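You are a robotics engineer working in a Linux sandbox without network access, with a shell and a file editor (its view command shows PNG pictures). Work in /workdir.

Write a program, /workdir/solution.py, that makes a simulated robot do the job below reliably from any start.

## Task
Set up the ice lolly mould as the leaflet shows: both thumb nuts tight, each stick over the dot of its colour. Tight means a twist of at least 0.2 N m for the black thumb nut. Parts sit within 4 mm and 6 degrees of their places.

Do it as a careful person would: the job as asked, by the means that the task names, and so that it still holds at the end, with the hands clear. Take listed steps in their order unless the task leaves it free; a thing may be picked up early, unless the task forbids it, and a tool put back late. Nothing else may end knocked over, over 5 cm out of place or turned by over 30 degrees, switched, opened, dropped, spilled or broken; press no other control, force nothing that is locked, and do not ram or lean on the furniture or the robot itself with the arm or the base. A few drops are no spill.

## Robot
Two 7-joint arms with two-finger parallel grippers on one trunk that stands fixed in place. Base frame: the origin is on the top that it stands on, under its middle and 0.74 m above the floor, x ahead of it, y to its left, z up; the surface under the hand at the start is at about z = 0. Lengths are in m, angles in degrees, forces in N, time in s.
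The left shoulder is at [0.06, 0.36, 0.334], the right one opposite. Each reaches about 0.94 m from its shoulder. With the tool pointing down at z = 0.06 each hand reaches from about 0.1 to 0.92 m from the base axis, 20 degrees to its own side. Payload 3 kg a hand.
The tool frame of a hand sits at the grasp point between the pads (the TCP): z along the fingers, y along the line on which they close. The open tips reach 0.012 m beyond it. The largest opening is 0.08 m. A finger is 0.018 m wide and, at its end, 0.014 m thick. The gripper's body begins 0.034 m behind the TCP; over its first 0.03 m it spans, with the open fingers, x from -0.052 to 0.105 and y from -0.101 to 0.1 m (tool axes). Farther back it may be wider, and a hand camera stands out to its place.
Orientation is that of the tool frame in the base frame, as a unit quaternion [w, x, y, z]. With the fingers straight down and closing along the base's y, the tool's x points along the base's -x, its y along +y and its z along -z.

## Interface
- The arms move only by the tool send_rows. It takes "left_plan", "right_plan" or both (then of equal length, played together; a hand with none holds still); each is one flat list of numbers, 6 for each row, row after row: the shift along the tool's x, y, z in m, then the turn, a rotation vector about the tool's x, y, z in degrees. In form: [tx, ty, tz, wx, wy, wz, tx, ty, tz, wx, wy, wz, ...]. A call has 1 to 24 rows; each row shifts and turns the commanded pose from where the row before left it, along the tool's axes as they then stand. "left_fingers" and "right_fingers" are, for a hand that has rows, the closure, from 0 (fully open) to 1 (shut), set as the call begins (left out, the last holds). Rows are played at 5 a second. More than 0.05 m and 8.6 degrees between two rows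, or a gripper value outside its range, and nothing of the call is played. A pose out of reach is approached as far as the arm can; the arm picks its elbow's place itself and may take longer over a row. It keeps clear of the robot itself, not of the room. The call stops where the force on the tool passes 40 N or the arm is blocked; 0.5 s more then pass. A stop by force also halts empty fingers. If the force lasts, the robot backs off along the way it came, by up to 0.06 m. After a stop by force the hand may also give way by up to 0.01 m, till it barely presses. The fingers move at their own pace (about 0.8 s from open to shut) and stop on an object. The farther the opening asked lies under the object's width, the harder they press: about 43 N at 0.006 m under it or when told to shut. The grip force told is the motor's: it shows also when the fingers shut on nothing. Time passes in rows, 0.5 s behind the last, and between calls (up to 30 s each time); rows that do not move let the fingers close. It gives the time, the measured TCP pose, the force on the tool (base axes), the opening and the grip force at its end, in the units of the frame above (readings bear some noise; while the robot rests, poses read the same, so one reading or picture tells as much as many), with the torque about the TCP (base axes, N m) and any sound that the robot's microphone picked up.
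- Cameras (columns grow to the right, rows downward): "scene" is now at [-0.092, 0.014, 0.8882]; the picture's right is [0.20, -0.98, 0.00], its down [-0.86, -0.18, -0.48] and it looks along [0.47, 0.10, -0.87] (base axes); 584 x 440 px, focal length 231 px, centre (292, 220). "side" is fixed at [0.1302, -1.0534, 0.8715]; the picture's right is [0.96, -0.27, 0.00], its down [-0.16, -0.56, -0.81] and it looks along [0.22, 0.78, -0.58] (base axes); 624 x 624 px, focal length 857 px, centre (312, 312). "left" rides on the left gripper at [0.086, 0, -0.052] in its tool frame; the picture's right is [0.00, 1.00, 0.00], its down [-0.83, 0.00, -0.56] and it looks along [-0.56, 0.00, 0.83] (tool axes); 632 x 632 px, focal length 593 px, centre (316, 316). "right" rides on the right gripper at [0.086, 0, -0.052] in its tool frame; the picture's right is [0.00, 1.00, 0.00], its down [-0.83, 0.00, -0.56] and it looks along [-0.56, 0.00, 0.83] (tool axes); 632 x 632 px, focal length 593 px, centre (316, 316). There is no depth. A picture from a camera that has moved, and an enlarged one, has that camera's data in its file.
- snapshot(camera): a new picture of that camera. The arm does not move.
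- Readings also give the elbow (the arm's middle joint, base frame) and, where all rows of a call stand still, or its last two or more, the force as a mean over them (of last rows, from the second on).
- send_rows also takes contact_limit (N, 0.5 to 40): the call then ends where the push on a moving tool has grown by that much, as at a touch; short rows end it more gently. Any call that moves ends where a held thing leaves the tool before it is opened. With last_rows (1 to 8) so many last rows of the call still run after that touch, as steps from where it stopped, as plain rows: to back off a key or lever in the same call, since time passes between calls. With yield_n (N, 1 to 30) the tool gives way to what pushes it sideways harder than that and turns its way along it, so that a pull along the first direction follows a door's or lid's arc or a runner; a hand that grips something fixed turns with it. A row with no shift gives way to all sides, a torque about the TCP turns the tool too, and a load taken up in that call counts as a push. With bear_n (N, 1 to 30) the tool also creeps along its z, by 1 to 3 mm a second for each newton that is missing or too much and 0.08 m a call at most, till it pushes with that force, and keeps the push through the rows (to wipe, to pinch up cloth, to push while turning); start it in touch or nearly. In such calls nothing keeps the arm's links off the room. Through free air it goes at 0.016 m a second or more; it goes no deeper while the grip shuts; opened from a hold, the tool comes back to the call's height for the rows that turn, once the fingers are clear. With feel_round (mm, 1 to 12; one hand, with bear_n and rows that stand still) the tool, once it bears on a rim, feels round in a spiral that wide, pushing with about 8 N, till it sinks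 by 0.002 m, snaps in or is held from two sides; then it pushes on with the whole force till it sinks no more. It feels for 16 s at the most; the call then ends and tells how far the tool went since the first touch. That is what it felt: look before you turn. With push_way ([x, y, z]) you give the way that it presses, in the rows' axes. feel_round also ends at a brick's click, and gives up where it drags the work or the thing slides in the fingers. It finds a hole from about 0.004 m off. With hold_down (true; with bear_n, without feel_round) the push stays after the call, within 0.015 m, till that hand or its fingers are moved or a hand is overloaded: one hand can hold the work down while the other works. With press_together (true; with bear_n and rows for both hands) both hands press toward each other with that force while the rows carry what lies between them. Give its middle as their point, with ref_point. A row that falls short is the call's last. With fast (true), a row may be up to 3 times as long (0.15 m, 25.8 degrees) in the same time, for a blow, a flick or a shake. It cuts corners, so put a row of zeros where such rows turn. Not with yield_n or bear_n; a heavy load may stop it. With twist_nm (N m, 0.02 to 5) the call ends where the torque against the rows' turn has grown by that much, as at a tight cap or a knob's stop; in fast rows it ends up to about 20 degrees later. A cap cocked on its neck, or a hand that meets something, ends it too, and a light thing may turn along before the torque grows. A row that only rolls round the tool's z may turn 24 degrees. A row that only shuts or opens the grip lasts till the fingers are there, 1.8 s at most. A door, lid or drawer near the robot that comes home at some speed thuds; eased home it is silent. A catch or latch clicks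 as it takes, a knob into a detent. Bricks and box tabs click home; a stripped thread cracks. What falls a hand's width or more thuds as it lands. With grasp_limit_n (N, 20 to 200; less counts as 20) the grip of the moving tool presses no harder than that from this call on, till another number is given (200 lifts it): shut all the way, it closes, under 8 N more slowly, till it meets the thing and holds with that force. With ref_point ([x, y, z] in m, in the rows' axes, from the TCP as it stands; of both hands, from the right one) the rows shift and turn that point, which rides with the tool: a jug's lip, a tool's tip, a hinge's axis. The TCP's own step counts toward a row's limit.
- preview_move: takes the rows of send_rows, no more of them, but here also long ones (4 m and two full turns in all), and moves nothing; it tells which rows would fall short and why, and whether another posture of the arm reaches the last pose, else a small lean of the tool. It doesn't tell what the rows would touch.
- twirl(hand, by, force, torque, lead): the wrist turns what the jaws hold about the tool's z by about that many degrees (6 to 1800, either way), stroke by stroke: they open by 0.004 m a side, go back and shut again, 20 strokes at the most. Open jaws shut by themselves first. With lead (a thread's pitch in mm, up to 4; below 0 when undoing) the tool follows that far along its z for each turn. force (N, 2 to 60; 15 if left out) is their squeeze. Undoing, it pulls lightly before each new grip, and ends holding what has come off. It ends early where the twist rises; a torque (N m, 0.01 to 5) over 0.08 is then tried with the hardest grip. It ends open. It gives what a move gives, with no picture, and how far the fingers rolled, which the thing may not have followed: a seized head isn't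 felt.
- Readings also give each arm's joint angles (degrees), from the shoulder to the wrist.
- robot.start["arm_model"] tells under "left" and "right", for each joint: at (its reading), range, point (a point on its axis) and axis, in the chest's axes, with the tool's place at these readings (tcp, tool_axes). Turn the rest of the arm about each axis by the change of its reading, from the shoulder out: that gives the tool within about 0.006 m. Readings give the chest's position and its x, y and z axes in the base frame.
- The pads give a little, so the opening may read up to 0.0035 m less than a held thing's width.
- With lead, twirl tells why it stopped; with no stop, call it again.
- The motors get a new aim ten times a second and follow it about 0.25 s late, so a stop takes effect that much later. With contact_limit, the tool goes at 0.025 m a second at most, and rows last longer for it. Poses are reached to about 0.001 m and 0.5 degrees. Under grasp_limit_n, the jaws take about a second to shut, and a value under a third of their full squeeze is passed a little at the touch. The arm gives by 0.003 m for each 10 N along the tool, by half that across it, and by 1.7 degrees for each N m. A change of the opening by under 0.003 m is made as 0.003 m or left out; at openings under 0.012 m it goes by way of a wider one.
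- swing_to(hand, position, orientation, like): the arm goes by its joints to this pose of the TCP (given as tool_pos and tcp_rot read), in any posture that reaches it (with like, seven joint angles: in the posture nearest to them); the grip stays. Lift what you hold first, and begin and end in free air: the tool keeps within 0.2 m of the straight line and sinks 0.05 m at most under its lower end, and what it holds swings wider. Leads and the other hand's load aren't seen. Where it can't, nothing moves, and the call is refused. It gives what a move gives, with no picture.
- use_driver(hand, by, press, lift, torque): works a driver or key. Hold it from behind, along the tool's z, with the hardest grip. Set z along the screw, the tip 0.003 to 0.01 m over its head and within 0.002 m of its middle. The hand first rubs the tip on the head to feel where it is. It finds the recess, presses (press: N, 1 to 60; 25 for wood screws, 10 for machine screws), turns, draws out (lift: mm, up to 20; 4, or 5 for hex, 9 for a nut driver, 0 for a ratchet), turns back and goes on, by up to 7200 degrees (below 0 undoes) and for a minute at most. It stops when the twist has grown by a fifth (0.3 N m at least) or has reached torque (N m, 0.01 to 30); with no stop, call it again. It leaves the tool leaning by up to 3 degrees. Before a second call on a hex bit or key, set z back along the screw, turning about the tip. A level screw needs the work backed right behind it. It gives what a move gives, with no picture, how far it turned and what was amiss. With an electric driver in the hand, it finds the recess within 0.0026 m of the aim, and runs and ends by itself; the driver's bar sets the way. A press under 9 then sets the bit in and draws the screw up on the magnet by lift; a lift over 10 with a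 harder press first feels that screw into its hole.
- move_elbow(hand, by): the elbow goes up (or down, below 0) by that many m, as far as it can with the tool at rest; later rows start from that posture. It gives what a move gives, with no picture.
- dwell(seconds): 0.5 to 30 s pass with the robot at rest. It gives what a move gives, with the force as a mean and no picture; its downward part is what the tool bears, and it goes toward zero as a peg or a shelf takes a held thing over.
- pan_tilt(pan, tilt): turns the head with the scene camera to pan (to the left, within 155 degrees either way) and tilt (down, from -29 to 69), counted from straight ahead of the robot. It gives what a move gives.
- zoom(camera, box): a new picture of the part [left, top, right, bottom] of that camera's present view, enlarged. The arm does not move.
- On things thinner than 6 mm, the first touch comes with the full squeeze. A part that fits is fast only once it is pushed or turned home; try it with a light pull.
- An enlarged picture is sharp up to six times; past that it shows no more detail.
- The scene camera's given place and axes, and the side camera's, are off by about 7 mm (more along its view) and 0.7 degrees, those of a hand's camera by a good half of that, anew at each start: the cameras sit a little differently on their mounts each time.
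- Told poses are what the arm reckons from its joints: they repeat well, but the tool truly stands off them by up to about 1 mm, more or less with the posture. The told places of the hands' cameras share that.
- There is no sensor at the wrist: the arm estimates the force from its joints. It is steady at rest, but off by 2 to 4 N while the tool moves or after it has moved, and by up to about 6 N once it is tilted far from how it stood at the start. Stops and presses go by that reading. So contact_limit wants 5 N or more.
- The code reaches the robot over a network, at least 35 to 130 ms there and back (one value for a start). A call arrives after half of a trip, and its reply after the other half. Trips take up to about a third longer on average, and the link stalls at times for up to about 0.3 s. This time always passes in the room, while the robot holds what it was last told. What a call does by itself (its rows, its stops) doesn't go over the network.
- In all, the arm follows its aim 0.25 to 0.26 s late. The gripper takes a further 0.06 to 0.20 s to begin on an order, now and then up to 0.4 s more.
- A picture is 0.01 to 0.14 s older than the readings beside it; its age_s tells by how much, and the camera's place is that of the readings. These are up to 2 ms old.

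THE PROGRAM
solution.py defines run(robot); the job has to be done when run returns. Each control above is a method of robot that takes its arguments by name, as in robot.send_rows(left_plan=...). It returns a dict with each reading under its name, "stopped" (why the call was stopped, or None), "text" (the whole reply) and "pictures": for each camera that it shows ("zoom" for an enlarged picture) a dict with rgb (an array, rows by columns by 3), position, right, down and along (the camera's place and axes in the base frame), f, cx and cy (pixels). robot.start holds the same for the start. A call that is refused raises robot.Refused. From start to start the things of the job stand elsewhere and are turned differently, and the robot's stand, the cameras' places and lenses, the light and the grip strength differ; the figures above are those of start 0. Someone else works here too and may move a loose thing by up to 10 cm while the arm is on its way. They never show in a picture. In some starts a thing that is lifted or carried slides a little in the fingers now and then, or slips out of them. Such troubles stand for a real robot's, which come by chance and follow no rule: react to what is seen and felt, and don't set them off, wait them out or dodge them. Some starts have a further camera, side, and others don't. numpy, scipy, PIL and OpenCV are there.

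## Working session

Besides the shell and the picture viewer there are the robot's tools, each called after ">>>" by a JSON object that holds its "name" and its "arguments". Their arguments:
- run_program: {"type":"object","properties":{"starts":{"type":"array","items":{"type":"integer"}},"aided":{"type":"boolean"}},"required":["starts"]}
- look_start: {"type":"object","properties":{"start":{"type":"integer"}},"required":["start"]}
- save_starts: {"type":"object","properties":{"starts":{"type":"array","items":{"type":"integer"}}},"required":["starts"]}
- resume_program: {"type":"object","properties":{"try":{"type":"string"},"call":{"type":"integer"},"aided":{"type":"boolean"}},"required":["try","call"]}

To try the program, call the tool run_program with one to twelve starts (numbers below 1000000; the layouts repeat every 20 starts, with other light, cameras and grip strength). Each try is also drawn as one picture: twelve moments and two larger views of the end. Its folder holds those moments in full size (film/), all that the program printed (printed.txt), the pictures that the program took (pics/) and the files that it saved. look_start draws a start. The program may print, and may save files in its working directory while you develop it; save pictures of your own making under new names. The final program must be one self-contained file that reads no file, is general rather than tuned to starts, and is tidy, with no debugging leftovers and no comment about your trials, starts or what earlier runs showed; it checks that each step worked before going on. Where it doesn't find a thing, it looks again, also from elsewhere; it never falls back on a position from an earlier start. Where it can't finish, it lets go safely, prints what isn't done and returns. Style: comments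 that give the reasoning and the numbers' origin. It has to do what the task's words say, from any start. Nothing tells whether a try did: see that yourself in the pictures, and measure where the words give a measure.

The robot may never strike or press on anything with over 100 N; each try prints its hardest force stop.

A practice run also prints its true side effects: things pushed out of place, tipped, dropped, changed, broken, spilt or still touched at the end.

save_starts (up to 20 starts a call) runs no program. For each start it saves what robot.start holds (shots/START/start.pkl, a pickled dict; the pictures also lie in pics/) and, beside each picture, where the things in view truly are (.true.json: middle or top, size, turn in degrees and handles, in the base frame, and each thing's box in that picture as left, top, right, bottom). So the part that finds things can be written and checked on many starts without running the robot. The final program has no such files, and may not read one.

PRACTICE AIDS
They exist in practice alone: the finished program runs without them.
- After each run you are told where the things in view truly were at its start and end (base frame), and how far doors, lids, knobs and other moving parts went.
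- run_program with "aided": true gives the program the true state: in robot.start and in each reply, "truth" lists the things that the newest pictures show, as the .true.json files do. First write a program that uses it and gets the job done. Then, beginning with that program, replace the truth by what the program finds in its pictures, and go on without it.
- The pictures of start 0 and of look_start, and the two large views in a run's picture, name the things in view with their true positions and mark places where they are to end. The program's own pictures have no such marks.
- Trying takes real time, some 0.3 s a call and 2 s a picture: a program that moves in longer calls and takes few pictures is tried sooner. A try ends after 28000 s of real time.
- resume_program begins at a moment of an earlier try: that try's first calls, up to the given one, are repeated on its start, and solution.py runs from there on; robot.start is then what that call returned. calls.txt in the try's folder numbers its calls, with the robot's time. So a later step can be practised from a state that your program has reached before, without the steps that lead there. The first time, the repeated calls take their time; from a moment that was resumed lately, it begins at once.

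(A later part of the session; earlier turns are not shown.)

```bash
cd /workdir && cat src/p1_parts.py src/p7_job.py
```

```text
"""Set up the ice lolly mould: cups, guide bar, thumb nuts, then the sticks.

There is no depth picture, so every thing is located by fitting the edges of its
known shape to the pictures.  The fits are under a millimetre wide, less than the
error of the arm and of the cameras' mounts; a part is therefore measured in the
hand, in the same picture as the place where it goes, before it is lowered.
Lengths are in m, angles in degrees, poses are 4 x 4 matrices in the base frame.
"""
import contextlib
import copy
import functools
import itertools
import operator

import cv2
import numpy as np
from numpy.linalg import inv, norm
from scipy.optimize import linear_sum_assignment
from scipy.spatial.distance import cdist
from scipy.spatial.transform import Rotation
from dev import log, fmt, save  #DEV

FIRST = operator.itemgetter(0)      # options are tuples that begin with their score or cost


# ---------------------------------------------------------------- geometry

def turn(axis, degrees):
    """Rotation matrices about axis 0, 1 or 2, one for each angle given."""
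    a = np.radians(np.asarray(degrees, float))
    i, j = (axis + 1) % 3, (axis + 2) % 3
    R = np.zeros(a.shape + (3, 3))
    R[..., axis, axis] = 1
    R[..., i, i] = R[..., j, j] = np.cos(a)
    R[..., j, i], R[..., i, j] = np.sin(a), -np.sin(a)
    return R


def rigid(R, p):
    T = np.eye(4)
    T[:3, :3], T[:3, 3] = R, p
    return T


def pose(x=0.0, y=0.0, z=0.0, yaw=0.0, pitch=0.0, roll=0.0):
    return rigid(turn(2, yaw) @ turn(1, pitch) @ turn(0, roll), (x, y, z))


def nudge(six):
    """The pose for a shift and a rotation vector."""
    return rigid(Rotation.from_rotvec(six[3:], degrees=True).as_matrix(), six[:3])


def rotvec(T):
    return Rotation.from_matrix(T[:3, :3]).as_rotvec(degrees=True)


def raised(T, dz):
    return pose(z=dz) @ T


def above(tool, height):
    """The tool raised in the plane of its pads, so that what lies between them stays so."""
    return pose(*height * unit((0, 0, 1) - tool[2, 1] * tool[:3, 1])) @ tool


def blend(A, B, t):
    """The pose at a share t of the straight way between two poses."""
    return pose(*t * (B - A)[:3, 3]) @ A @ nudge(np.r_[0, 0, 0, t * rotvec(inv(A) @ B)])


def apply(T, points):
    return np.asarray(points) @ T[:3, :3].T + T[:3, 3]


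def apart(A, B):
    """Distance and angle between two poses."""
    return norm(A[:3, 3] - B[:3, 3]), norm(rotvec(inv(A) @ B))


def near(A, B, distance, angle):
    d, a = apart(A, B)
    return d <= distance and a <= angle


def tilt(T):
    return np.degrees(np.arccos(np.clip(T[2, 2], -1, 1)))


def heading(T):
    return np.degrees(np.arctan2(T[1, 0], T[0, 0]))


def level(T, z):
    """The same pose set upright at a height."""
    return pose(T[0, 3], T[1, 3], z, heading(T))


def grid(*axes):
    return np.stack(np.meshgrid(*axes, indexing="ij"), -1).reshape(-1, len(axes))


def unit(v):
    return v / (norm(v, axis=-1, keepdims=True) + 1e-12)


def ring(hx, hy, corner, z, x=0.0, y=0.0):
    """A level rectangle with round corners, anticlockwise; hx and hy are half sizes."""
    points = []
    for quarter, (sx, sy) in enumerate([(1, 1), (-1, 1), (-1, -1), (1, -1)]):
        for a in np.radians(90 * quarter + np.linspace(0, 90, 6)):
            points.append((x + sx * (hx - corner) + corner * np.cos(a),
                           y + sy * (hy - corner) + corner * np.sin(a), z))
    return np.array(points)


def prism(hx, hy, corner, bottom, top, x=0.0, y=0.0, rounded=False):
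    """The corners of an upright convex solid; if rounded, its level edges are round too."""
    levels = corner * np.array([(0, 1), (0.3, 0.3), (1, 0)] if rounded else [(0, 0)])
    return np.vstack([ring(hx - less, hy - less, corner - less, z, x, y)
                      for less, inset in levels for z in (bottom + inset, top - inset)])


def along(loop, spacing):
    """Evenly spaced points on a closed polygon, and its direction at each."""
    steps = np.roll(loop, -1, 0) - loop
    ends = np.cumsum(norm(steps, axis=1))
    count = max(12, int(ends[-1] / spacing))
    at = (np.arange(count) + 0.5) / count * ends[-1]
    side = np.searchsorted(ends, at)
    way = unit(steps[side])
    return loop[side] + steps[side] - way * (ends[side] - at)[:, None], way


def skin(solid, spacing):
    """Points all over the box around a solid, for the checks of clearance."""
    low, high = solid.min(0), solid.max(0)
    p = grid(*(np.linspace(a, b, int(np.ceil((b - a) / spacing)) + 1) for a, b in zip(low, high)))
    return p[(np.isclose(p, low) | np.isclose(p, high)).any(1)]


# ---------------------------------------------------------------- the things
# All sizes are those of the product, measured in calibrated close pictures.

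class Shape:
    """A kind of thing.

    key: the picture channel (see View.key) in which it stands out.
    solids: convex pieces; with outlined, their silhouette counts as an edge.
    rims: further edges, on faces that look up.  Seen from above, a rim has the
    high side of the key on its left, so holes run clockwise.
    belts: anticlockwise edges round the outside, of which the near half shows.
    """

    def __init__(self, name, key, solids, rims=(), belts=(), outlined=True, spacing=0.008):
        self.name, self.key, self.solids = name, key, solids
        self.rims, self.belts, self.outlined = rims, belts, outlined
        self.corners = np.vstack(solids)
        self.box = np.array([self.corners.min(0), self.corners.max(0)])
        self.middle = self.box.mean(0)
        self.skin = np.vstack([skin(solid, spacing) for solid in solids])
        self.depth = -self.box[0, 2]        # from the origin down to its foot


class Thing:
    def __init__(self, shape, where):
        self.shape, self.pose = shape, where
        self.seat = None        # index of its pocket, stud or slot, once it is there

    @property
    def centre(self):
        return apply(self.pose, self.shape.middle)

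    def solids(self):
        return [apply(self.pose, solid) for solid in self.shape.solids]


PLACES = 0.036 * (np.arange(6) - 2.5)       # pockets, slots and dots along the frame
STUDS = (-0.126, 0.126)
DECK_Z, RIM_Z, BAR_Z, STUD_Z = 0.075, 0.091, 0.099, 0.111      # tops, over the table
LEAD_IN = 0.004                             # how far a nut drops over a stud before its thread bites
DOT_Y, DOT_Z = 0.040, 0.060
BOARD_Z = 0.020                             # thickness of the tray and the cup holder
COLOURS = ("pink", "yellow", "green")       # in the leaflet's order, steps 5 to 7

# Origin on the table under its middle, x along its length.
FRAME = Shape(
    "frame", "any",
    [prism(0.14, 0.04, 0, 0, DECK_Z)]
    + [prism(0.009, 0.009, 0.009, DECK_Z, RIM_Z, x) for x in STUDS]
    + [prism(0.004, 0.004, 0.004, RIM_Z, STUD_Z, x) for x in STUDS]
    + [prism(0.016, 0.06, 0, 0, 0.005, x) for x in (-0.124, 0.124)],
    [ring(0.1399, 0.0399, 0, DECK_Z)]
    + [ring(0.0124, 0.0233, 0.004, DECK_Z, x)[::-1] for x in PLACES],
    outlined=False, spacing=0.01)

# The parts have their origin in the middle of their top.
CUP_SOLIDS = [prism(0.0115, 0.0225, 0.008, -0.013, 0),
              prism(0.0145, 0.0255, 0.009, -0.016, -0.013),
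              np.vstack([ring(0.0115, 0.0225, 0.008, -0.016), ring(0.008, 0.018, 0.006, -0.082)])]
CUP_MOUTH = ring(0.0106, 0.0219, 0.007, 0)
CUP = Shape("cup", "dark", CUP_SOLIDS, [CUP_MOUTH], outlined=False)
CUP_SIDE = Shape("cup", "any", CUP_SOLIDS)      # as it looks where its mouth doesn't show
CUP_CLOSE = Shape("cup", "any", CUP_SOLIDS, [CUP_MOUTH],        # and in the hand, with the flange's edges
                  [ring(0.0115, 0.0225, 0.008, -0.013)] + [ring(0.0145, 0.0255, 0.009, z) for z in (-0.013, -0.016)])
FILLED = Shape("frame", "any", FRAME.solids,    # with its cups, which cover the pockets
               FRAME.rims[:1] + [CUP_MOUTH + (x, 0, RIM_Z) for x in PLACES], outlined=False)
BAR = Shape(
    "guide bar", "blue", [prism(0.14, 0.015, 0.004, -0.008, 0)],
    [ring(0.002, 0.0056, 0, 0, x)[::-1] for x in PLACES]
    + [ring(0.0045, 0.0045, 0.0045, 0, x)[::-1] for x in STUDS])
NUT = Shape("thumb nut", "dark", [prism(0.0134, 0.0134, 0.0134, -0.0104, 0),
                                  prism(0.007, 0.007, 0.007, -0.015, -0.0104)])
HANDLE = 0.042              # from a stick's top to the underside of its collar
BLADE = np.vstack([ring(0.00125, half, 0.0002, z) for half, z in     # its end is rounded
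                   ((0.0049, -0.040), (0.0049, -0.096), (0.0041, -0.0995), (0.0016, -0.102))])
STICKS = {colour: Shape(colour + " stick", colour,
                        [prism(0.0029, 0.0064, 0.0019, -0.040, 0, rounded=True),
                         prism(0.0055, 0.012, 0.0015, -HANDLE, -0.038, rounded=True), BLADE])
          for colour in COLOURS}

COUNTS = {CUP: 6, BAR: 1, NUT: 2, **{stick: 2 for stick in STICKS.values()}}


def resting(shape, **turns):
    """The pose of a part that is turned like this and set on the table, over the origin."""
    T = pose(**turns) @ pose(*-shape.middle)
    return raised(T, -apply(T, shape.corners)[:, 2].min())


# How each part can come to rest, the handiest way first.  Flange and collar prop
# a lying cup and stick up by a few degrees.
RESTS = {CUP: [resting(CUP), resting(CUP, pitch=84.4), resting(CUP, roll=83.5), resting(CUP, pitch=180)],
         BAR: [resting(BAR), resting(BAR, roll=90)],
         NUT: [resting(NUT), resting(NUT, pitch=90), resting(NUT, pitch=180)],
         **{stick: [resting(stick, pitch=94), resting(stick, roll=98.5)] for stick in STICKS.values()}}

# All the ways in which a fallen part may be turned, about 0.012 m apart at its ends.
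ATTITUDES = {shape: Rotation.from_euler(axes, grid(*angles), degrees=True).as_matrix()
             for shape, axes, *angles in [
                 (CUP, "ZYZ", range(0, 360, 15), range(0, 181, 15), range(0, 180, 45)),
                 (BAR, "ZYX", range(0, 180, 4), range(-24, 25, 6), (0, 90)),
                 (NUT, "ZYZ", range(0, 360, 30), range(0, 181, 30), [0]),
                 *[(stick, "ZYZ", range(0, 360, 12), range(0, 181, 15), (0, 90)) for stick in STICKS.values()]]}

TRAY = Shape("tray", "any", [prism(0.135, 0.15, 0.012, -BOARD_Z, 0)],
             [ring(0.135, 0.15, 0.012, 0)], outlined=False, spacing=0.012)
TRAY_SLOTS = [pose(x, y, 0.086) for x in (-0.095, -0.035, 0.025) for y in (0.02, 0.10)]   # its sticks' poses
SLOTTED = Shape("tray", "dark", TRAY.solids,
                [ring(0.002, 0.0056, 0, 0, *slot[:2, 3]) for slot in TRAY_SLOTS], outlined=False)
HOLDER = Shape("cup holder", "blue", [prism(0.135, 0.15, 0.012, -BOARD_Z, 0)], spacing=0.012)

# A board that leans back, as a stair of thin slabs; origin under its front edge.
LEAFLET = Shape(
    "leaflet", "any",
    [np.array([(x, y, z) for y in (-0.21, 0.21) for z in (0.265 * t, 0.265 * (t + 0.1))
               for x in (z * 0.193 / 0.265, 0.2)]) for t in np.arange(10) / 10],
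    outlined=False, spacing=0.03)


# ---------------------------------------------------------------- the job

LEAD = 1.25             # mm a turn: the studs are M8
TORQUE = 0.32           # N m: the 0.2 asked for, and a margin for the arm's estimate
SQUEEZE = 26            # N: the jaws then yield at 0.36 N m; the loose frame stands 0.5
NUT_Z = BAR_Z + NUT.depth
NO_PLAN = (np.inf, None, None)      # a plan: its cost, the way to the part and the way on


def better(*plans):
    return min(plans, key=FIRST)


def shortlist(shape, ways, rest, taking=False):
    """A few of the ways that suit a rest, each with its stance: the first three, and
    the first of each other arm and lean, since one kind may find no place at all."""
    chosen, kinds = [], set()
    for way in ways:
        kind = way.arm, round(way.grip.lean / 45)
        where = stance(shape, way.grip, rest, taking) if len(chosen) < 3 or kind not in kinds else None
        if where is not None:
            chosen.append((way, where))
            kinds.add(kind)
    return chosen[:6]


class Job(Handler):
    def __init__(self, robot):
        super().__init__(robot)
        self.tight = []
        self.tried = []         # the remedies used since the last step that worked

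    def transfer(self, thing, pickup, seat):
        """The best plan that takes a part to a seat with one grip."""
        clutter = self.clutter(but=[thing])
        best = NO_PLAN
        for grip, arm in itertools.product(GRIPS[thing.shape], [arm for arm in self.arms if not (arm.held and arm.askew)]):
            up = 2 * grip.cost < best[0] - 0.5 and pickup(arm, grip)
            down = up and up.cost + grip.cost < best[0] - 0.5 and self.way_in(arm, grip, thing, seat, clutter)
            if down:
                best = better(best, (up.cost + down.cost, up, down))
        return best

    def detour(self, thing, pickup, seat=None):
        """The best plan that takes a part to a spare place; if a seat is given, to one from
        which it can be taken on to that."""
        shape, clutter = thing.shape, self.clutter(but=[thing])
        holds = list(itertools.product(self.arms, GRIPS[shape]))
        ups = cheapest(pickup(*hold) for hold in holds)
        holds = [(arm, grip) for arm, grip in holds if ups and seat and (shape is not NUT or grip.at[1, 1] == 1)]
        onward = cheapest(self.way_in(*hold, thing, seat, clutter) for hold in holds)

        def best_at(place, options, spread):
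            pairs = [(way, self.way(way.arm, way.grip, thing, place @ where, spread, clutter))
                     for way, where in options]
            return better(NO_PLAN, *((a.cost + b.cost, a, b) for a, b in pairs if b))

        for k, rest in enumerate(RESTS[shape] + [None] * (not seat)):
            # A cup or nut may have to be righted in stages, from rest to handier rest.
            stages = [Way(10 + grip.cost, arm, grip) for arm, grip in holds if onward and shape in (CUP, NUT)
                      and any(stance(shape, grip, handier) is not None for handier in RESTS[shape][:k])]
            firsts, seconds = shortlist(shape, ups, rest), shortlist(shape, onward + cheapest(stages), rest, True)
            places = self.spare_places(shape, firsts[0][1], clutter) if firsts and (seconds or not seat) else []
            best = NO_PLAN
            for count, place in enumerate(places):
                cost, up, down = best_at(place, firsts, RELEASE)
                if cost < best[0]:
                    best = better(best, (cost + (best_at(place, seconds, SPREAD)[0] if seat else 0), up, down))
                if count > 48 and best[1]:
                    break
            if best[1]:
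                return best
        return NO_PLAN

    def put_aside(self, thing, pickup=None, seat=None):
        """Take a part to a spare place.  False if there is no way to."""
        _, up, down = self.detour(thing, pickup or self.pickups(thing), seat)
        if up:
            log('DETOUR', thing.shape.name, up.arm.side, round(up.cost, 1), round(down.cost, 1), up.grip.lean, bool(seat), fmt(up.grip.at), fmt(thing.pose), fmt(down.where))  #DEV
< truncated lines 340-361 >
...s := apply(other.pose, other.shape.skin))[:, 2].max() > 0.03}
        others = sorted((other for other in gaps if gaps[other] < 0.15), key=gaps.get)
        fallen = [other for other in others if tilt(other.pose) > 10]
        astray = [thing for thing in self.loose() if thing in things
                  and (tilt(thing.pose) > 10 or thing.shape not in STICKS.values())]
        # Each remedy with what it applies to, and how often it is worth trying.  The sure ones come first.
        remedies = [(self.park, [posture for posture in PARKED if posture is not self.rest], 1),
                    (self.put_aside, self.held() or astray, 2),
                    (functools.partial(self.sweep, into_reach=True), astray, 4),
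                    (self.put_aside, (other for thing in astray for other in self.obstacles(thing, others)), 4),
                    (self.put_aside, fallen, 3),
                    (self.sweep, astray, 4),
                    (self.put_aside, others, 3)]
        for i, (remedy, cases, limit) in enumerate(remedies[:2 if self.held() else None]):
            if self.tried.count(i) < limit and any(map(remedy, cases)):
                # Once anything has been moved, the idle arm's other posture is worth a new try.
                self.tried = [k for k in self.tried if k or not i] + [i]
                return
        raise Trouble(f"no hand gets at the {things[0].shape.name}")

    def advance(self, shape):
        """Seat one part of a shape, or else bring one to a better place."""
        save(self)  #DEV
        things, seats = self.held() or self.loose(shape), self.seats(shape)
        if not things:
            raise Trouble(f"no loose {shape.name} was found")
        for thing, seat in itertools.product(self.loose(shape), seats):
            if shape is not NUT and is_at(shape, thing.pose, seat.pose, seat.deep) and self.ease_home(thing, seat):
                return
        pickups = [self.pickups(thing) for thing in things]
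        plans = [[self.transfer(thing, pickup, seat) for seat in seats] for thing, pickup in zip(things, pickups)]
        # Pair all parts and seats, so that an easy move doesn't use up a part that a hard seat needs.
        costs = np.array([[min(plan[0], 30) for plan in row] for row in plans])
        for i, j in sorted(zip(*linear_sum_assignment(costs)), key=lambda pair: costs[pair]):
            _, up, down = plans[i][j]
            if up:
                log('PLAN', shape.name, up.arm.side, round(up.cost, 1), round(down.cost, 1), up.grip.lean, down.short, seats[j].index, fmt(up.grip.at), fmt(things[i].pose))  #DEV
                self.pick_up(things[i], up)
                self.insert(seats[j], down)
                self.leave_seated(seats[j], down)
                return
            # A stick that has lain is held by its edges, with the hand leaning along the bar.
            # Where there is no room for that, it is first stood up in the tray.
            slots = self.tray_slots() if shape in STICKS.values() and (self.held() or tilt(things[i].pose) > 10) else []
            _, up, down, slot = better(NO_PLAN + (None,), *(self.transfer(things[i], pickups[i], slot) + (slot,)
                                                            for slot in slots))
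            if up:
                log('TRAY', shape.name, up.arm.side, round(up.cost, 1), round(down.cost, 1), up.grip.lean, fmt(up.grip.at), fmt(things[i].pose))  #DEV
                self.pick_up(things[i], up)
                self.insert(slot, down)
                self.let_go(down)
                return
            if any(self.put_aside(things[i], pickups[i], seat) for seat in [seats[j], *slots]):
                return
        self.make_room(things, seats)

    def leave_seated(self, seat, way):
        """Let a part go and see that it has gone home; in doubt, from several sides."""
        thing = way.arm.held
        self.let_go(way)
        if is_at(thing.shape, find_seated(thing.shape, seat.pose, [way.arm.look()], seat.deep), seat.pose):
            thing.pose, thing.seat = seat.pose, seat.index
        else:
            self.find_again(thing)

    def ease_home(self, thing, seat):
        """Take a part that hangs in its seat by its high end and feel it down.  False if no hand gets at it."""
        clutter = self.clutter(but=[thing])
        ways = cheapest(self.way(arm, grip, thing, thing.pose, RELEASE, clutter, seat.deep + 0.01)
                        for arm in self.arms for grip in GRIPS[thing.shape] if abs(grip.lean) <= 30)
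        if not ways:
            return False
        way = min(ways, key=lambda way: way.cost - 1000 * (thing.pose @ way.grip.at)[2, 3])
        arm, goal = way.arm, thing.pose @ way.grip.tool
        log('EASE', arm.side, fmt(way.grip.at))  #DEV
        arm.fingers(way.grip.width + RELEASE)
        self.travel(arm, way.joints)
        arm.barred.append(goal)         # if it does no good, another grip may
        arm.line(way.low)
        if not arm.line(goal, 0.02, touch=8):
            raise Trouble(f"the fingers met something on the way to the {thing.shape.name}")
        arm.fingers(0)
        arm.held, arm.grip, arm.grasp = thing, way.grip, way.grip.tool
        arm.taken = arm.look()
        self.feel_in(arm, 2)
        self.leave_seated(seat, way)
        return True

    def plan_strokes(self, nut):
        """The way to stand plumb over a nut, and how far the hand can roll there in one go."""
        clutter, plan = self.clutter(but=[nut]), NO_PLAN
        # The pads reach its head at every height if the tips stay 0.003 m over the bar.
        where = level(nut.pose, NUT_Z + 0.001)
        for way in cheapest(self.way(arm, grip, nut, where, SPREAD, clutter)
                            for arm in self.arms for grip in GRIPS[NUT] if not grip.cost):
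            # Strokes are as long as the wrist and the room for the hand's camera allow.
            poses = [where @ way.grip.tool @ pose(yaw=roll) for roll in range(0, 151, 15)]
            for stroke in (150, 105, 75, 45):
                if way.cost + 500 / stroke < plan[0]:
                    cost = self.reach(way.arm, poses[:1 + stroke // 15], 0.04, clutter)[0]
                    plan = better(plan, (way.cost + 500 / stroke + cost, way, stroke))
        plan[1] and log('TIGHTEN', plan[1].arm.side, round(plan[0], 1), plan[2], plan[1].joints.round())  #DEV
        return plan[1:]

    def straddle(self, nut, way):
        """Centre the open fingers over a nut's stud by eye, and bring them down round it."""
        self.see_base(self.frame, [way.arm.look()])
        start = level(nut.pose, NUT_Z + 0.001) @ way.grip.tool
        way.arm.line(raised(start, 0.02))
        if not way.arm.line(start, 0.02, touch=8):
            raise Trouble("the fingers met something on the way to the thumb nut")

    def wind(self, nut, way, stroke):
        """Turn stroke by stroke, till the twist rises or the hand has dragged the frame aside."""
        arm, start = way.arm, way.arm.aim
        for _ in range(1200 // stroke):
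            arm.line(start)
            stopped = arm.call("twirl", hand=arm.side, by=stroke, torque=TORQUE, lead=LEAD)["stopped"]
            arm.aim = arm.tool
            if arm.gap < way.grip.width + 0.004:    # where it has no room, it ends with the jaws shut
                arm.fingers(way.grip.width + SPREAD)
            if stopped and "nothing" in stopped:
                self.lose(nut)
                raise Trouble("the thumb nut is not on its stud")
            if stopped and "rose to the torque" not in stopped and "too hard" not in stopped:
                arm.barred += [way.low @ pose(yaw=roll) for roll in range(-30, 31, 15)]
                raise Trouble(f"the thumb nut could not be turned: {stopped}")
            if stopped or norm((arm.tool - start)[:2, 3]) > 0.0025:
                return

    def wrench(self, way):
        """Turn a nut on with the jaws as a torque wrench; True once it forces them apart.

        The arm's own torque readings are off by up to 0.2 N m, but the opening is exact.
        The head is an octagon, 0.002 m wider over its corners, with sides of 0.0103 m.  So
        it takes over 0.2 N m to lift even the weakest jaws (20 N) off its flats, and with
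        the pads' friction 0.014 m times their squeeze.
        """
        arm, start, least = way.arm, way.arm.aim, np.inf
        for _ in range(2):      # going back by one side, the jaws meet the head as they left it
            arm.line(start)
            arm.fingers(0, SQUEEZE)
            for roll in range(5, 46, 5):
                least = min(least, arm.gap)
                arm.line(start @ pose(yaw=roll))
                log('WRENCH', roll, arm.gap, arm.read("finger_force"), arm.read("ft_torque")[2])  #DEV
                if forced := arm.gap > least + 0.0013:
                    break
            arm.fingers(way.grip.width + SPREAD)
            if forced:
                break
        return forced

    def tighten(self, nut):
        """Run a nut down its stud until it is tight."""
        save(self)  #DEV
        way, stroke = self.plan_strokes(nut)
        if not way:
            self.make_room([nut])
            return
        arm = way.arm
        arm.fingers(way.grip.width + SPREAD)
        self.travel(arm, way.joints)
        # From the lead-in to the bar it is 8 mm, or 6.4 turns: two rounds, if none is cut short.
        for _ in range(12):
            self.straddle(nut, way)
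            self.wind(nut, way, stroke)
            arm.line(raised(arm.aim, 0.04), 0.06)
            # Off the stud's axis, dragging the frame raises the twist too.  So centre anew.
            self.straddle(nut, way)
            tight = self.wrench(way)
            arm.line(raised(arm.aim, 0.04), 0.06)
            if tight:
                view = arm.look()
                nut.pose[2, 3] = NUT_Z
                self.see_base(self.frame, [view])
                self.confirm(nut, [view])
                self.tight.append(nut)
                return
        arm.barred.append(way.low)
        raise Trouble("the thumb nut does not get tight")

    def confirm(self, thing, views):
        """Check by eye that a seated part is in its place."""
        if not is_at(thing.shape, find_seated(thing.shape, thing.pose, views), thing.pose):
            self.lose(thing)
            raise Trouble(f"the {thing.shape.name} does not sit in its place")

    def last_look(self):
        """Check the whole mould from both sides.  The nuts keep the bar on, and the bar the cups in."""
        middle = apply(self.frame.pose, (0, 0, BAR_Z))
        arm = min(self.arms, key=lambda arm: abs(norm(middle - arm.shoulder) - 0.5))
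        views = [self.view_of(arm, middle, heading(self.frame.pose) + side, 0.31) for side in (90, -90)]
        views = [view for view in views if view] or self.overhead()
        self.see_base(self.frame, views)
        for thing in self.seated(NUT, *STICKS.values()):
            self.confirm(thing, views)

    def undone(self):
        """What is left to do, in the leaflet's order, each with the step that does it."""
        left = []
        for shape, count in COUNTS.items():
            if shape is NUT:
                left += [("a thumb nut is not tight", self.tighten, nut)
                         for nut in self.seated(NUT) if nut not in self.tight]
            left += [(f"a {shape.name} is not in its place", self.advance, shape)] * (count - len(self.seated(shape)))
        return left

    def lift(self, arm):
        """Bring a hand up from among the things, in short steps that the arm can make."""
        if not arm.held and arm.read("finger_force") > 5:
            arm.fingers(arm.gap + RELEASE)
        clutter = self.clutter()
        for _ in range(5):
            if arm.aim[2, 3] > CARRY_Z + (arm.held.shape.depth if arm.held else 0):
                return
            up = above(arm.aim, 0.035)
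            steps = [up, arm.aim @ pose(z=-0.035), pose(*0.025 * unit(up[:2, 3] - arm.shoulder[:2])) @ up]
            steps.sort(key=lambda step: self.reach(arm, [step], arm.gap, clutter)[1] is None)
            arm.line(next(filter(arm.can_go, steps), arm.aim), 0.05)

    def work(self):
        """Do step after step.  After a trouble, look again and go on from what is seen."""
        surveys, troubles, fewest, fresh = 0, [], np.inf, False
        # Without a trouble there are 17 steps; a detour adds one.
        for _ in range(80):
            try:
                if not fresh:
                    self.robot.tag = 'review' if self.ends else 'survey'  #DEV
                    for arm in self.arms:
                        self.lift(arm)
                    if self.ends:
                        self.review()
                    else:
                        surveys += 1
                        self.survey(surveys - 1)
                fresh = False
                if not self.undone():
                    self.robot.tag = 'last'  #DEV
                    return self.last_look()
                _, step, what = self.undone()[0]
                for thing in self.held():
                    if thing.shape is not what:     # it was taken up only to make room
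                        step, what = self.put_aside, thing
                self.robot.tag = getattr(what, 'name', 'twirl').split()[-1]  #DEV
                step(what)
                fresh = True
                if len(self.undone()) < fewest:
                    troubles, fewest, self.tried = [], len(self.undone()), []
                    self.park(PARKED[0])
                    for arm in self.arms:
                        arm.barred.clear()
            except Trouble as trouble:
                print(f"Trouble: {trouble}.")
                log('TROUBLE', trouble)  #DEV
                if isinstance(trouble, Slip):
                    self.lose(trouble.thing)
                elif str(trouble) in troubles:      # the same once more: the next try must go another way
                    for arm in self.arms:
                        arm.barred.append(arm.aim)
                troubles.append(str(trouble))
                if len(troubles) > 9:       # in a row, with nothing gained
                    return None

    def leave(self):
        """Put down what is still held, and take the hands away."""
        for arm in sorted(self.arms, key=lambda arm: not arm.held):
            for _ in range(3):
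                with contextlib.suppress(Trouble):
                    self.lift(arm)
                    if arm.held:
                        self.put_aside(arm.held)
            with contextlib.suppress(Trouble):
                if not arm.held:
                    self.travel(arm, self.rest)


def run(robot):
    job = Job(robot)
    try:
        job.work()
    finally:
        job.leave()
    left = [text for text, _, _ in job.undone()]
    print("Not done: " + "; ".join(left) + "." if left else "The mould is set up, and both nuts are tight.")
```

```bash
cd /workdir && cat src/p6_handle.py
```

```text
# ---------------------------------------------------------------- handling parts

CARRY_Z = 0.15      # a carried part's foot clears the tallest thing, a seated stick
SPREAD = 0.016      # the fingers' opening beyond a part's width as they come down on it
RELEASE = 0.009     # and as they let go, which fits between two seated sticks
HOVER = 0.003       # a part's foot over the mouth of its seat while it is lined up


class Grip:
    """A way to hold a part.  The hand may lean, but only about the line of its pads.

    at: a pose in the part's frame, with y along that line.  The fingers' corners come
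    down to its origin, and go past it sideways by no more than past.
    """

    def __init__(self, at, lean, width, cost=0.0, past=1.0):
        c, s = np.cos(np.radians(lean)), np.sin(np.radians(lean))
        aside = np.sign(s) * max(0, 0.012 * abs(s) + 0.009 * abs(c) - past)
        self.tool = at @ pose(aside, 0, 0.012 * c + 0.009 * abs(s)) @ DOWN @ pose(pitch=lean)
        self.at, self.lean, self.width = at, lean, width
        self.cost = cost + abs(lean) / 15


def rim_grips(shape):
    """Grips from all round on a cup's flange or a stick's collar, with the pads closing along
    the part.  If it lies alongside the frame, the palm has room only this way."""
    body, rim = shape.solids[:2]
    for yaw in range(0, 360, 15):
        ahead, aside, height = (rim @ turn(2, yaw)).T
        wall = (body @ turn(2, yaw))[:, 0].max()
        at = pose(yaw=yaw) @ pose(wall, aside[ahead > wall].mean(), height.mean(), pitch=90)
        if ahead.max() > wall + 0.0028:
            yield from (Grip(at @ pose(0, off, 0, side), 0, np.ptp(height), 12)
                        for side in (90, -90) for off in (-0.004, 0.004))


# Close to its own foot an arm reaches the table only with the hand leaning.  A part
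# that lies is taken at 40 to 50 degrees, since the hand can then lean back as far to
# stand it up.  The grips beyond 60 degrees serve to lay it down somewhere better.
LEANS = (0, 10, -10, 20, -20, 25, -25, 30, -30, 40, -40, 45, -45, 50, -50, 60, -60)
ACROSS = (70, -70, 90, -90, 110, -110, 130, -130)
GRIPS = {
    # By the band over the flange.  Only the narrow ends are free between seated cups.
    CUP: [Grip(pose(0, 0, -0.011, yaw), lean, 0.045, 0, 0.011)
          for yaw in (0, 180) for lean in LEANS + ACROSS[:4]]
    + [Grip(pose(0, 0, -0.011, yaw), lean, 0.023, 0.5) for yaw in (90, 270) for lean in LEANS + ACROSS[:4]]
    + [Grip(pose(0, 0, -0.06, yaw), lean, width, 0, 0.007) for lean in ACROSS
       for yaw, width in ((0, 0.0415), (180, 0.0415), (90, 0.0205), (270, 0.0205))]
    + [Grip(pose(0, 0, -0.07, yaw, 180), lean, width, 6) for lean in (0, 25, -25, 45, -45)     # upside down
       for yaw, width in ((0, 0.0375), (180, 0.0375), (90, 0.017), (270, 0.017))]
    + [*rim_grips(CUP)],
    # The tips end just short of the underside, which comes to lie on the cups' rims.
    # At the bar's middle the palm would meet the sticks in the tray.
    BAR: [Grip(pose(x, 0, -0.0068, yaw), lean, 0.03, abs(x) / 0.06 + 5 * (abs(x) > 0.06))
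          for x in (0, 0.03, -0.03, 0.06, -0.06, 0.1, -0.1) for yaw in (0, 180)
          for lean in (0, 15, -15, 30, -30, 45, -45)],
    # Between an arm's foot and the sticks, only a narrow sector may be free.
    NUT: [Grip(pose(0, 0, -0.013 if abs(lean) < 45 else -0.011, yaw), lean, 0.026, yaw % 15 / 3, 0.012)
          for yaw in range(0, 360, 5) for lean in LEANS[:-2] if abs(lean) > 20 or yaw % 15 == 0]
    + [Grip(pose(0, 0, -0.005, yaw, 90) @ pose(0, 0, -0.008, side), lean, 0.026, 4)        # on its rim
       for yaw in range(0, 360, 10) for side in (0, 180) for lean in (0, -20)]
    + [Grip(pose(0, 0, -0.002, yaw, 180), lean, 0.026, 2 * (not lean), 0.012)              # on its back
       for yaw in range(0, 360, 15) for lean in (0, -20, -25, 45, 50)],
    # By the handle's faces; lying flat it offers only the edges of handle and blade.
    **dict.fromkeys(STICKS.values(), [
        Grip(pose(0, 0, -0.02, yaw), lean, 0.006, 0, 0.005 if abs(lean) > 35 else 1)
        for yaw in (90, 270) for lean in LEANS + ACROSS] + [
        Grip(pose(0, 0, z, yaw), lean, width, 1, 0.0027) for yaw in (0, 180)
        for z, width, leans in ((-0.026, 0.013, LEANS[9:] + ACROSS[:6]),
                                (-0.068, 0.0095, ACROSS), (-0.092, 0.0095, ACROSS)) for lean in leans]
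        + [*rim_grips(STICKS["pink"])])}
GRIPS = {shape: sorted(grips, key=lambda grip: grip.cost) for shape, grips in GRIPS.items()}


class Way:
    """How an arm gets down to a part's pose with a grip, and up again the same way."""

    def __init__(self, cost, arm, grip, where=None, low=None, top=None, joints=None):
        self.cost, self.arm, self.grip, self.where = cost, arm, grip, where
        self.low = low                          # the tool where the plumb stretch begins
        self.top, self.joints = top, joints     # the tool and the posture at the upper end
        self.short = 0.0                        # how far over its seat the part is let go


def stance(shape, grip, rest, taking=False):
    """A rest, spun about the part's own axis so that this grip can set it down or take it; or None.
    Without a rest: the part as it hangs from an upright hand, to fall as it will."""
    if rest is None:
        where = rigid((DOWN @ inv(grip.tool))[:3, :3], 0) @ pose(*-shape.middle)
        return raised(where, -min(apply(where, shape.corners)[:, 2].min(), (where @ grip.tool)[2, 3] - 0.014))
    round_by = np.degrees(np.arctan2(*grip.at[:2, 1])) if shape is NUT else 0
    # So near the table a hand can lean by only 75 degrees in all.  But a nut that is let go
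    # within 20 degrees of a rest rocks into it: from its back to its rim, and so to its foot.
    for rock, spin in itertools.product((0, 15, -15, 20, -20) if shape is NUT and not taking else (0,), (0, 180)):
        where = pose(pitch=rock) @ rest @ pose(yaw=spin + round_by)
        where = raised(where, -apply(where, shape.corners)[:, 2].min())
        tool = where @ grip.tool
        lowest = box_room(hand_boxes(grip.width + SPREAD), tool, np.zeros((0, 3)))[1][:, 2].min()
        if abs(tool[2, 1]) < 0.16 and tool[2, 2] < -0.3 and lowest > 0.0004:
            return where
    return None


def swivel(view, grasp):
    """How far a held stick has turned between the pads, by where its colour ends."""
    shape, angles = view.held, np.arange(-20, 20, 0.2)
    uv = view.project(apply(view.tool, apply(inv(grasp), BLADE) @ turn(1, -angles)))
    end = uv[:, BLADE[:, 2] == -shape.depth].mean(1, keepdims=True)
    onward = unit(end - uv.mean(1, keepdims=True))
    # Seen edge on, the blade's outline goes on past the middle of its end.
    end = end + onward * ((uv - end) * onward).sum(2).max(1)[:, None, None]
    ahead, aside = grid(np.r_[-6:0, 1:7], range(-18, 19, 2)).T[..., None]
    r, g, b = rgb = pick(view.rgb, end + ahead * onward + aside * onward[..., ::-1] * (1, -1)).T
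    tint = (KEYS[shape.key](r, g, b) / (rgb.max(0) + 30) / PURITY[shape.key]).clip(0, 1.5).reshape(2, 6, 19, -1)
    # The blade is a narrow strip, whereas table and bar also tint what lies beside it.
    before, beyond = (tint[:, :, 6:13].max(2) - tint[:, :, [0, -1]].min(2)).mean(1)
    return angles[np.argmax((before - beyond).clip(0.3) - np.abs(angles) / 100)]    # 0, if it is hidden


def cheapest(ways):
    return sorted(filter(None, ways), key=lambda way: way.cost)


class Handler(Scout):
    """Takes parts up and sets them down."""

    def way(self, arm, grip, thing, where, spread, clutter, deep=0.03):
        """The way to a pose whose lowest stretch, deep, is plumb; None if there is none."""
        hold = arm.grasp if arm.held is thing and arm.grip is grip else grip.tool
        tool = where @ (grip.tool if near(hold, grip.tool, 0.004, 5) else hold)     # unless it has slid far
        if tool[2, 2] > -0.3 or self.hand_room(tool, grip.width + spread, clutter) < 0.0004:
            return None
        low, gap = above(tool, deep), grip.width + spread
        plumb = [low, above(tool, 0.015), tool]
        if self.reach(arm, plumb, gap, clutter)[1] is None:
            return None
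        rise = max(CARRY_Z - apply(where, thing.shape.corners)[:, 2].min() - deep, 0.03)
        # Backing off along the fingers keeps the part in the camera's view.  Near its own
        # foot, the arm may only be able to rise if it also goes outward or leans the hand.
        outward = pose(*0.07 * unit(tool[:2, 3] - arm.shoulder[:2]), rise) @ low
        tops = (low @ pose(z=rise / tool[2, 2]), raised(low, rise), outward,
                outward @ pose(pitch=20), outward @ pose(pitch=-20))
        for extra, top in enumerate(tops):
            between = [blend(top, low, t) for t in (0, 0.33, 0.67)]
            if min(load_room(thing.shape, T @ inv(hold), clutter) for T in between) > 0.004:
                cost, joints = self.reach(arm, between + plumb, gap, clutter)
                if joints is not None:
                    return Way(cost + grip.cost + extra, arm, grip, where, low, top, joints)
        return None

    def way_in(self, arm, grip, thing, seat, clutter):
        """The cheapest way to a seat, or None.  A stick that is held askew is let go
        part way in, before the hand meets its neighbours; the slot guides it down."""
        # The camera must have the seat in view, and the tip of a stick held by its edges.
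        if tilt(grip.at) or not -50 <= grip.lean <= (45 if 0.009 < grip.width < 0.014 else 60):
            return None
        for short in (0, 0.02, 0.035, 0.045) if seat.base.shape is BAR else (0,):
            for way in cheapest(self.way(arm, grip, thing, raised(goal, short), RELEASE, clutter,
                                         seat.deep - short + 0.01) for goal in seat.goals(thing.shape)):
                way.short, way.cost = short, way.cost + 100 * short
                return way
        return None

    def pickups(self, thing):
        """A function that gives the way of an arm and a grip to a part."""
        clutter = self.clutter(but=[thing])

        @functools.cache
        def pickup(arm, grip):
            if thing not in self.held():
                return self.way(arm, grip, thing, thing.pose, SPREAD, clutter)
            return Way(0, arm, grip) if arm.held and arm.grip is grip else None

        return pickup

    def in_reach(self, thing, where, clutter):
        """Whether any hand could take a part up from this pose."""
        return any(self.way(arm, grip, thing, where, SPREAD, clutter)
                   for grip in GRIPS[thing.shape] for arm in self.arms)

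    def see(self, thing, views):
        """Correct a loose part's pose from close pictures; the newest must show it there, if it can."""
        shape, views = thing.shape, self.screened(views, thing.centre, thing)
        if views[-1].hidden(apply(thing.pose, shape.skin)).mean() > 0.75:
            return
        in_tray = shape in STICKS.values() and tilt(thing.pose) < 10
        slack = (0.004, 0.004, 0.001, 2, 3, 4) if in_tray else ON_ITS_FOOT
        floor = self.floor(thing.pose[:3, 3]) - 0.002 if tilt(thing.pose) < 10 else -1
        for key, reach in ((None, 25), ("any", 10)):    # in deep shadow, only its plain edges show
            where, score = fit(shape, thing.pose, views[-1:], slack, reach, floor=floor, key=key)
            log('see', shape.name, fmt(thing.pose), fmt(where), round(score, 2), looks_right(shape, where, views[-1]))  #DEV
            if score > (0.5 if looks_right(shape, where, views[-1]) else 0.8):
                break
        else:
            self.lose(thing)
            raise Trouble(f"the {shape.name} is not where it was")
        # Two heights of view give its height too, unless it was moved between them.
        if len(views) > 1 and apart(where, thing.pose)[0] < 0.003:
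            where = fit(shape, thing.pose, views, slack, min(reach, 15), floor=floor, key=key)[0]
            log('   both', fmt(where))  #DEV
        thing.pose = self.settled(shape, where) if tilt(where) > 45 else where

    def pick_up(self, thing, way):
        arm, grip, name = way.arm, way.grip, thing.shape.name
        if arm.held:
            return
        arm.fingers(grip.width + SPREAD)
        self.travel(arm, way.joints)
        views = [arm.look()]
        if views[0].shows(views[0].project(apply(thing.pose, grip.tool[:3, 3]))):
            self.see(thing, views)
        # A last look from just above it, since it may be moved at any time.
        arm.line(above(thing.pose @ grip.tool, 0.035), 0.12)
        self.see(thing, views + [arm.look()])
        if apart(thing.pose, way.where)[0] > 0.012:
            raise Trouble(f"the {name} has been moved")
        goal = thing.pose @ grip.tool
        # Beside a part that lies flat, the fingers may well touch the table.
        if not arm.line(goal, 0.02, touch=8) and apart(arm.tool, goal)[0] > 0.0025:
            arm.barred.append(goal)
            raise Trouble(f"the fingers met something on the way to the {name}")
        arm.fingers(0)
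        if not max(0.001, grip.width - 0.0035) < arm.gap < grip.width + 0.002:      # the pads give by up to 3.5 mm
            arm.fingers(min(arm.gap, grip.width) + SPREAD + abs(arm.gap - grip.width))
            arm.barred.append(goal)
            raise Trouble(f"the fingers did not close squarely on the {name}")
        # The pads have drawn it to their middle and squared it.
        held = inv(arm.tool) @ goal
        arm.grasp = grip.tool @ inv(pose(held[0, 3], 0, held[2, 3], pitch=rotvec(held)[1]))
        arm.held, arm.grip, arm.askew = thing, grip, False
        arm.taken = arm.look()
        arm.line(above(arm.aim, 0.03), 0.05)
        arm.line(way.top)

    def see_held(self, view, way):
        """Measure how the part sits in the fingers, which fix all but a slide and a swivel between
        them, and make sure that its way is still free.  Returns whether it has slid since it was taken."""
        arm, shape = view.arm, view.held
        stick, slid = shape in STICKS.values(), abs(drift(arm.taken, view)) > 2
        log('DRIFT' if slid else 'drift', shape.name, drift(arm.taken, view), view.match)  #DEV
        if shape in (CUP, NUT) and not slid:    # these show too little to better the grip as it was aimed
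            return False

        def measured(guess, slack, reach, key=None):
            where, score = settle(CUP_CLOSE if shape is CUP else shape, [view],
                                  lambda six: view.tool @ nudge(six) @ inv(guess), slack, reach, key=key)
            return score, inv(where) @ view.tool

        angles = [swivel(view, arm.grasp)] if stick else range(-15, 16, 3)
        options = [measured(arm.grasp @ pose(x, 0, z, pitch=-angle), (0.002, 0.0007, 0.002, 1, 3, 1), 25)
                   for angle in angles for x, z in ((0, 0), (0.003, -0.002), (-0.003, 0.002))]     # along the view
        score, grasp = max(options, key=lambda option: option[0] - np.dot(apart(option[1], arm.grasp), (5, 0.004)))
        still = measured(arm.grasp, (0.0007, 0.0007, 0.0007, 1, 3 if stick else 0.7, 1), 6, "any" if stick else None)
        view.info = score, still[0]  #DEV
        if still[0] > score - 0.06:         # nothing speaks for a new slide
            score, grasp = still
        log('held', shape.name, (1000 * (inv(grasp) @ arm.grasp)[:3, 3]).round(1), rotvec(inv(grasp) @ arm.grasp).round(1), np.round(view.info, 2))  #DEV
        if score > 0.5:
            arm.held.pose, arm.grasp = view.tool @ inv(grasp), grasp
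            view.load = arm.held.solids()
        end = way.where @ arm.grasp
        if apart(end, way.low)[1] > 6 and self.reach(arm, [raised(end, 0.003)], arm.gap, self.clutter())[1] is None:
            raise Trouble(f"the {shape.name} has turned in the fingers")
        return slid

    def line_up(self, way, seat, local):
        """Bring the held part to stand just over its seat, by eye; returns the seat's pose."""
        arm, thing = way.arm, way.arm.held
        if thing.shape is BAR:      # from straight above, the bar hides the frame
            for aside in (arm.aim @ pose(y=0.06), arm.aim @ pose(y=-0.06)):
                if self.hand_room(aside, arm.gap, self.clutter()) > 0.015 and arm.can_go(aside):
                    arm.line(aside)
                    break
        corners = thing.shape.corners
        foot = corners[corners[:, 2] < 0.001 - thing.shape.depth]
        views = []
        for attempt in range(7):
            views = views[:1] + [arm.look()]
            # Close over the bar, a stick's tip takes on the bar's blue and seems shorter.
            if not attempt or thing.shape not in STICKS.values():
                slid = self.see_held(views[-1], way)
            if slid and thing.shape is NUT:     # the fingers hide too much of it to find its hole again
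                arm.askew = True
                raise Trouble("the thumb nut has slid in the fingers")
            goal = self.see_base(seat.base, views) @ local
            wanted = raised(goal, seat.deep + HOVER)
            miss = apply(wanted, foot) - apply(thing.pose, foot)
            log('miss', (np.abs(miss).max(0) * 1000).round(2))  #DEV
            # The arm settles within about 0.5 mm by chance, so ask for less with each try.
            if (norm(miss[:, :2], axis=1).max() < seat.play * (0.5 + 0.1 * attempt)
                    and np.abs(miss[:, 2]).max() < HOVER / 2):
                break
            # After a short step, friction holds the joints about as far off their aim as before.
            lag = inv(views[-1].tool) @ arm.aim if np.abs(miss).max() < 0.005 else np.eye(4)
            arm.line(wanted @ arm.grasp @ blend(np.eye(4), lag, 0.7), 0.08, touch=8 * slid)
        return goal

    def height(self, arm, goal):
        """How far the held part still is over a pose."""
        return (arm.tool - goal @ arm.grasp)[2, 3]

    def lower(self, arm, goal, height, speed):
        """Go plumb down to this height over the goal, or to a touch before that."""
        return arm.line(raised(arm.aim, height - self.height(arm, goal)), speed, touch=6)

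    def feel_in(self, arm, width):
        """Bear down and feel round for the hole, within so many millimetres."""
        arm.call("send_rows", bear_n=8, feel_round=width, push_way=(-arm.tool[2, :3]).tolist(),
                 **{f"{arm.side}_plan": [0.0] * 12})
        arm.aim = arm.tool

    def insert(self, seat, way):
        """Take the held part to a seat, line it up and lower it in."""
        arm, shape = way.arm, way.arm.held.shape
        self.travel(arm, way.joints)
        local = inv(seat.base.pose) @ raised(way.where, -way.short)
        # If it met the rim though it looked right, the eye errs, and most likely along the
        # pads, where it has to judge depth.  So try to all sides, but farther that way.
        for dither in ((0, 0), (1.3, 0.7), (-1.3, -0.7), (2.6, -0.7), (-2.6, 0.7)):
            goal = self.line_up(way, seat, local @ pose(*seat.play * way.grip.at[:3, :2] @ dither))
            # Slowly at the mouth: a stop comes 0.25 s late, which is 2 mm or 7 N at this pace.
            self.lower(arm, goal, max(0, seat.deep - 0.008), 0.008)
            log('entry', dither, round(1000 * (seat.deep - self.height(arm, goal)), 1))  #DEV
            # On a rim, the arm's give alone lets the hand sink by 2 or 3 mm.
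            on_rim = self.height(arm, goal) > seat.deep - 0.003
            if shape is NUT and on_rim:
                self.feel_in(arm, 3)
                log('felt', round(1000 * (seat.deep - self.height(arm, goal)), 1))  #DEV
            elif shape is not NUT and not on_rim:
                # The last millimetre it sinks by itself, and centres as it does.
                self.lower(arm, goal, way.short + 0.001, 0.025)
                if shape is BAR and self.height(arm, goal) > 0.003:     # it has caught on the studs
                    self.feel_in(arm, 2)
            if seat.deep - self.height(arm, goal) > min(0.007, seat.deep - 0.001):
                log('lowered', fmt(inv(goal) @ arm.tool @ inv(arm.grasp)))  #DEV
                return
            arm.line(raised(arm.aim, 0.015), 0.05)
            arm.line(way.top)
        arm.barred.append(way.low)
        arm.askew = shape not in STICKS.values()    # a stick that lies is much harder to seat
        raise Trouble(f"the {shape.name} does not go in")

    def let_go(self, way):
        """Open the fingers a little and go back up."""
        arm = way.arm
        arm.held.pose, arm.held = way.where, None
        arm.fingers(arm.grip.width + RELEASE)
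        arm.line(raised(arm.aim, 0.03), 0.05)
        arm.line(way.top)

    def spare_places(self, shape, rest, clutter):
        """Shifts and turns that bring a rest to bare table with room all round, the handiest first."""
        spots = grid(np.arange(0.15, 0.62, 0.03), np.arange(self.ends[0] + 0.12, self.ends[1] - 0.12, 0.03))
        # An arm works best about 0.45 m from its shoulder.
        awkward = sum((norm(spots - arm.shoulder[:2], axis=1) - 0.45) ** 2 for arm in self.arms)
        taken = np.zeros((0, 2))
        for spot in spots[np.argsort(awkward)]:
            if norm(taken - spot, axis=1).min(initial=1) > 0.07:
                for yaw in range(0, 360, 30):
                    if load_room(shape, pose(*spot, 0, yaw) @ rest, clutter) > 0.015:
                        taken = np.vstack([taken, spot])
                        yield pose(*spot, 0, yaw)

    def set_down(self, way):
        """Stand the held part on the table."""
        arm, thing = way.arm, way.arm.held
        self.travel(arm, way.joints)
        slid = self.see_held(arm.look(), way)
        arm.line(raised(way.where, 0.015) @ arm.grasp, touch=8 * slid)
        slid = self.see_held(arm.look(), way)
        arm.line(way.where @ arm.grasp, 0.01, touch=5)
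        self.let_go(way)
        if slid or tilt(way.where) > 10:        # it may have tipped or rolled
            self.find_again(thing)

    def openings(self, thing, clutter):
        """Level shifts that take a part to where a hand has more room, the best first."""
        bottom = apply(thing.pose, thing.shape.corners)[:, 2].min()
        beside = np.asfortranarray(clutter[clutter[:, 2] > bottom + 0.006])
        tall = clutter[clutter[:, 2] > bottom + 0.035, :2]      # higher than the palm can be
        feet = np.array([(0, 0), *(arm.shoulder[:2] for arm in self.arms)])
        found = []
        for yaw in range(0, 360, 15):
            for length in np.arange(0.01, 0.15, 0.01):
                shift = turn(2, yaw) @ (length, 0, 0)
                x, y, _ = place = thing.centre + shift
                edge = min(x - BENCH[0][0], self.wall - x, y - self.ends[0], self.ends[1] - y)
                from_feet = norm(feet - place[:2], axis=1).min()
                if (edge < 0.04 + length / 2 or from_feet < 0.08 + length / 2
                        or not load_room(thing.shape, pose(*shift) @ thing.pose, beside)):
                    break
                # The palm reaches 0.1 m to each side, and an arm wants 0.3 m from its foot.
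                merit = min(0.13, norm(tall - place[:2], axis=1).min()) + min(0.3, from_feet) / 2
                found += [(merit - abs(length - 0.06) / 10, shift)] * int(length > 0.035)
        return [shift for _, shift in sorted(found, key=FIRST, reverse=True)]

    def plan_push(self, thing, shift, on_top):
        """The arm, its posture and the tool's pose to begin a push with; or None."""
        clutter, everything = self.clutter(but=[thing]), self.clutter()
        points = apply(thing.pose, thing.shape.skin)
        foot = points[points[:, 2] < points[:, 2].min() + 0.02]
        axes = pose(*foot.mean(0)[:2], max(points[:, 2].min(), self.floor(foot).min()) + 0.002,
                    np.degrees(np.arctan2(shift[1], shift[0])))
        ahead, aside, _ = apply(inv(axes), foot).T
        tips = pose(*thing.centre) if on_top else axes @ pose(ahead[np.abs(aside) < 0.022].min(initial=0) - 0.023)
        for lean, yaw in itertools.product((0, 25, -25, 45, -45, 65), range(0, 360, 30)):
            start = tips @ Grip(pose(yaw=yaw), lean, 0).tool
            down = [raised(start, z) for z in (0.12, 0.09, 0.05, 0)]
            stroke = [pose(*t * shift) @ start for t in np.linspace(0, 1, 16)]
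            if ((on_top or all(self.hand_room(tool, 0, everything) > 0.001 for tool in down[::-1]))
                    and all(self.hand_room(tool, 0, clutter) > 0.001 for tool in stroke)):
                path = down + stroke[5:-1:5] + [pose(*shift) @ tool for tool in down[::-1]]
                for arm in self.arms:
                    if (joints := self.reach(arm, path, 0, clutter)[1]) is not None:
                        return arm, joints, start
        return None

    def sweep(self, thing, into_reach=False):
        """Slide a part toward the open with the shut fingers: from behind, or where there
        is no room for that, by their rubber tips on its top.  False if there is no way to."""
        clutter = self.clutter(but=[thing])
        shifts = (shift for shift in self.openings(thing, clutter)[::3]
                  if not into_reach or self.in_reach(thing, pose(*shift) @ thing.pose, clutter))
        for on_top, shift in itertools.product((False, True), itertools.islice(shifts, 30)):
            shift = shift + 0.008 * unit(shift) * (not on_top)      # the fingers begin that far behind it
            if plan := self.plan_push(thing, shift, on_top):
                arm, joints, start = plan
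                log('PUSH', thing.shape.name, arm.side, on_top, into_reach, (1000 * shift).round(), fmt(start))  #DEV
                arm.fingers(0.002)
                self.travel(arm, joints)
                arm.barred.append(start)        # if it does no good, another push may
                arm.line(raised(start, 0.05))
                arm.line(start, 0.01, touch=5)
                arm.line(pose(*shift) @ arm.aim, 0.025, touch=12)
                thing.pose = pose(*(arm.aim - start)[:2, 3]) @ thing.pose
                arm.line(raised(arm.aim, 0.12), 0.1)
                self.find_again(thing)
                return True
        return False
```

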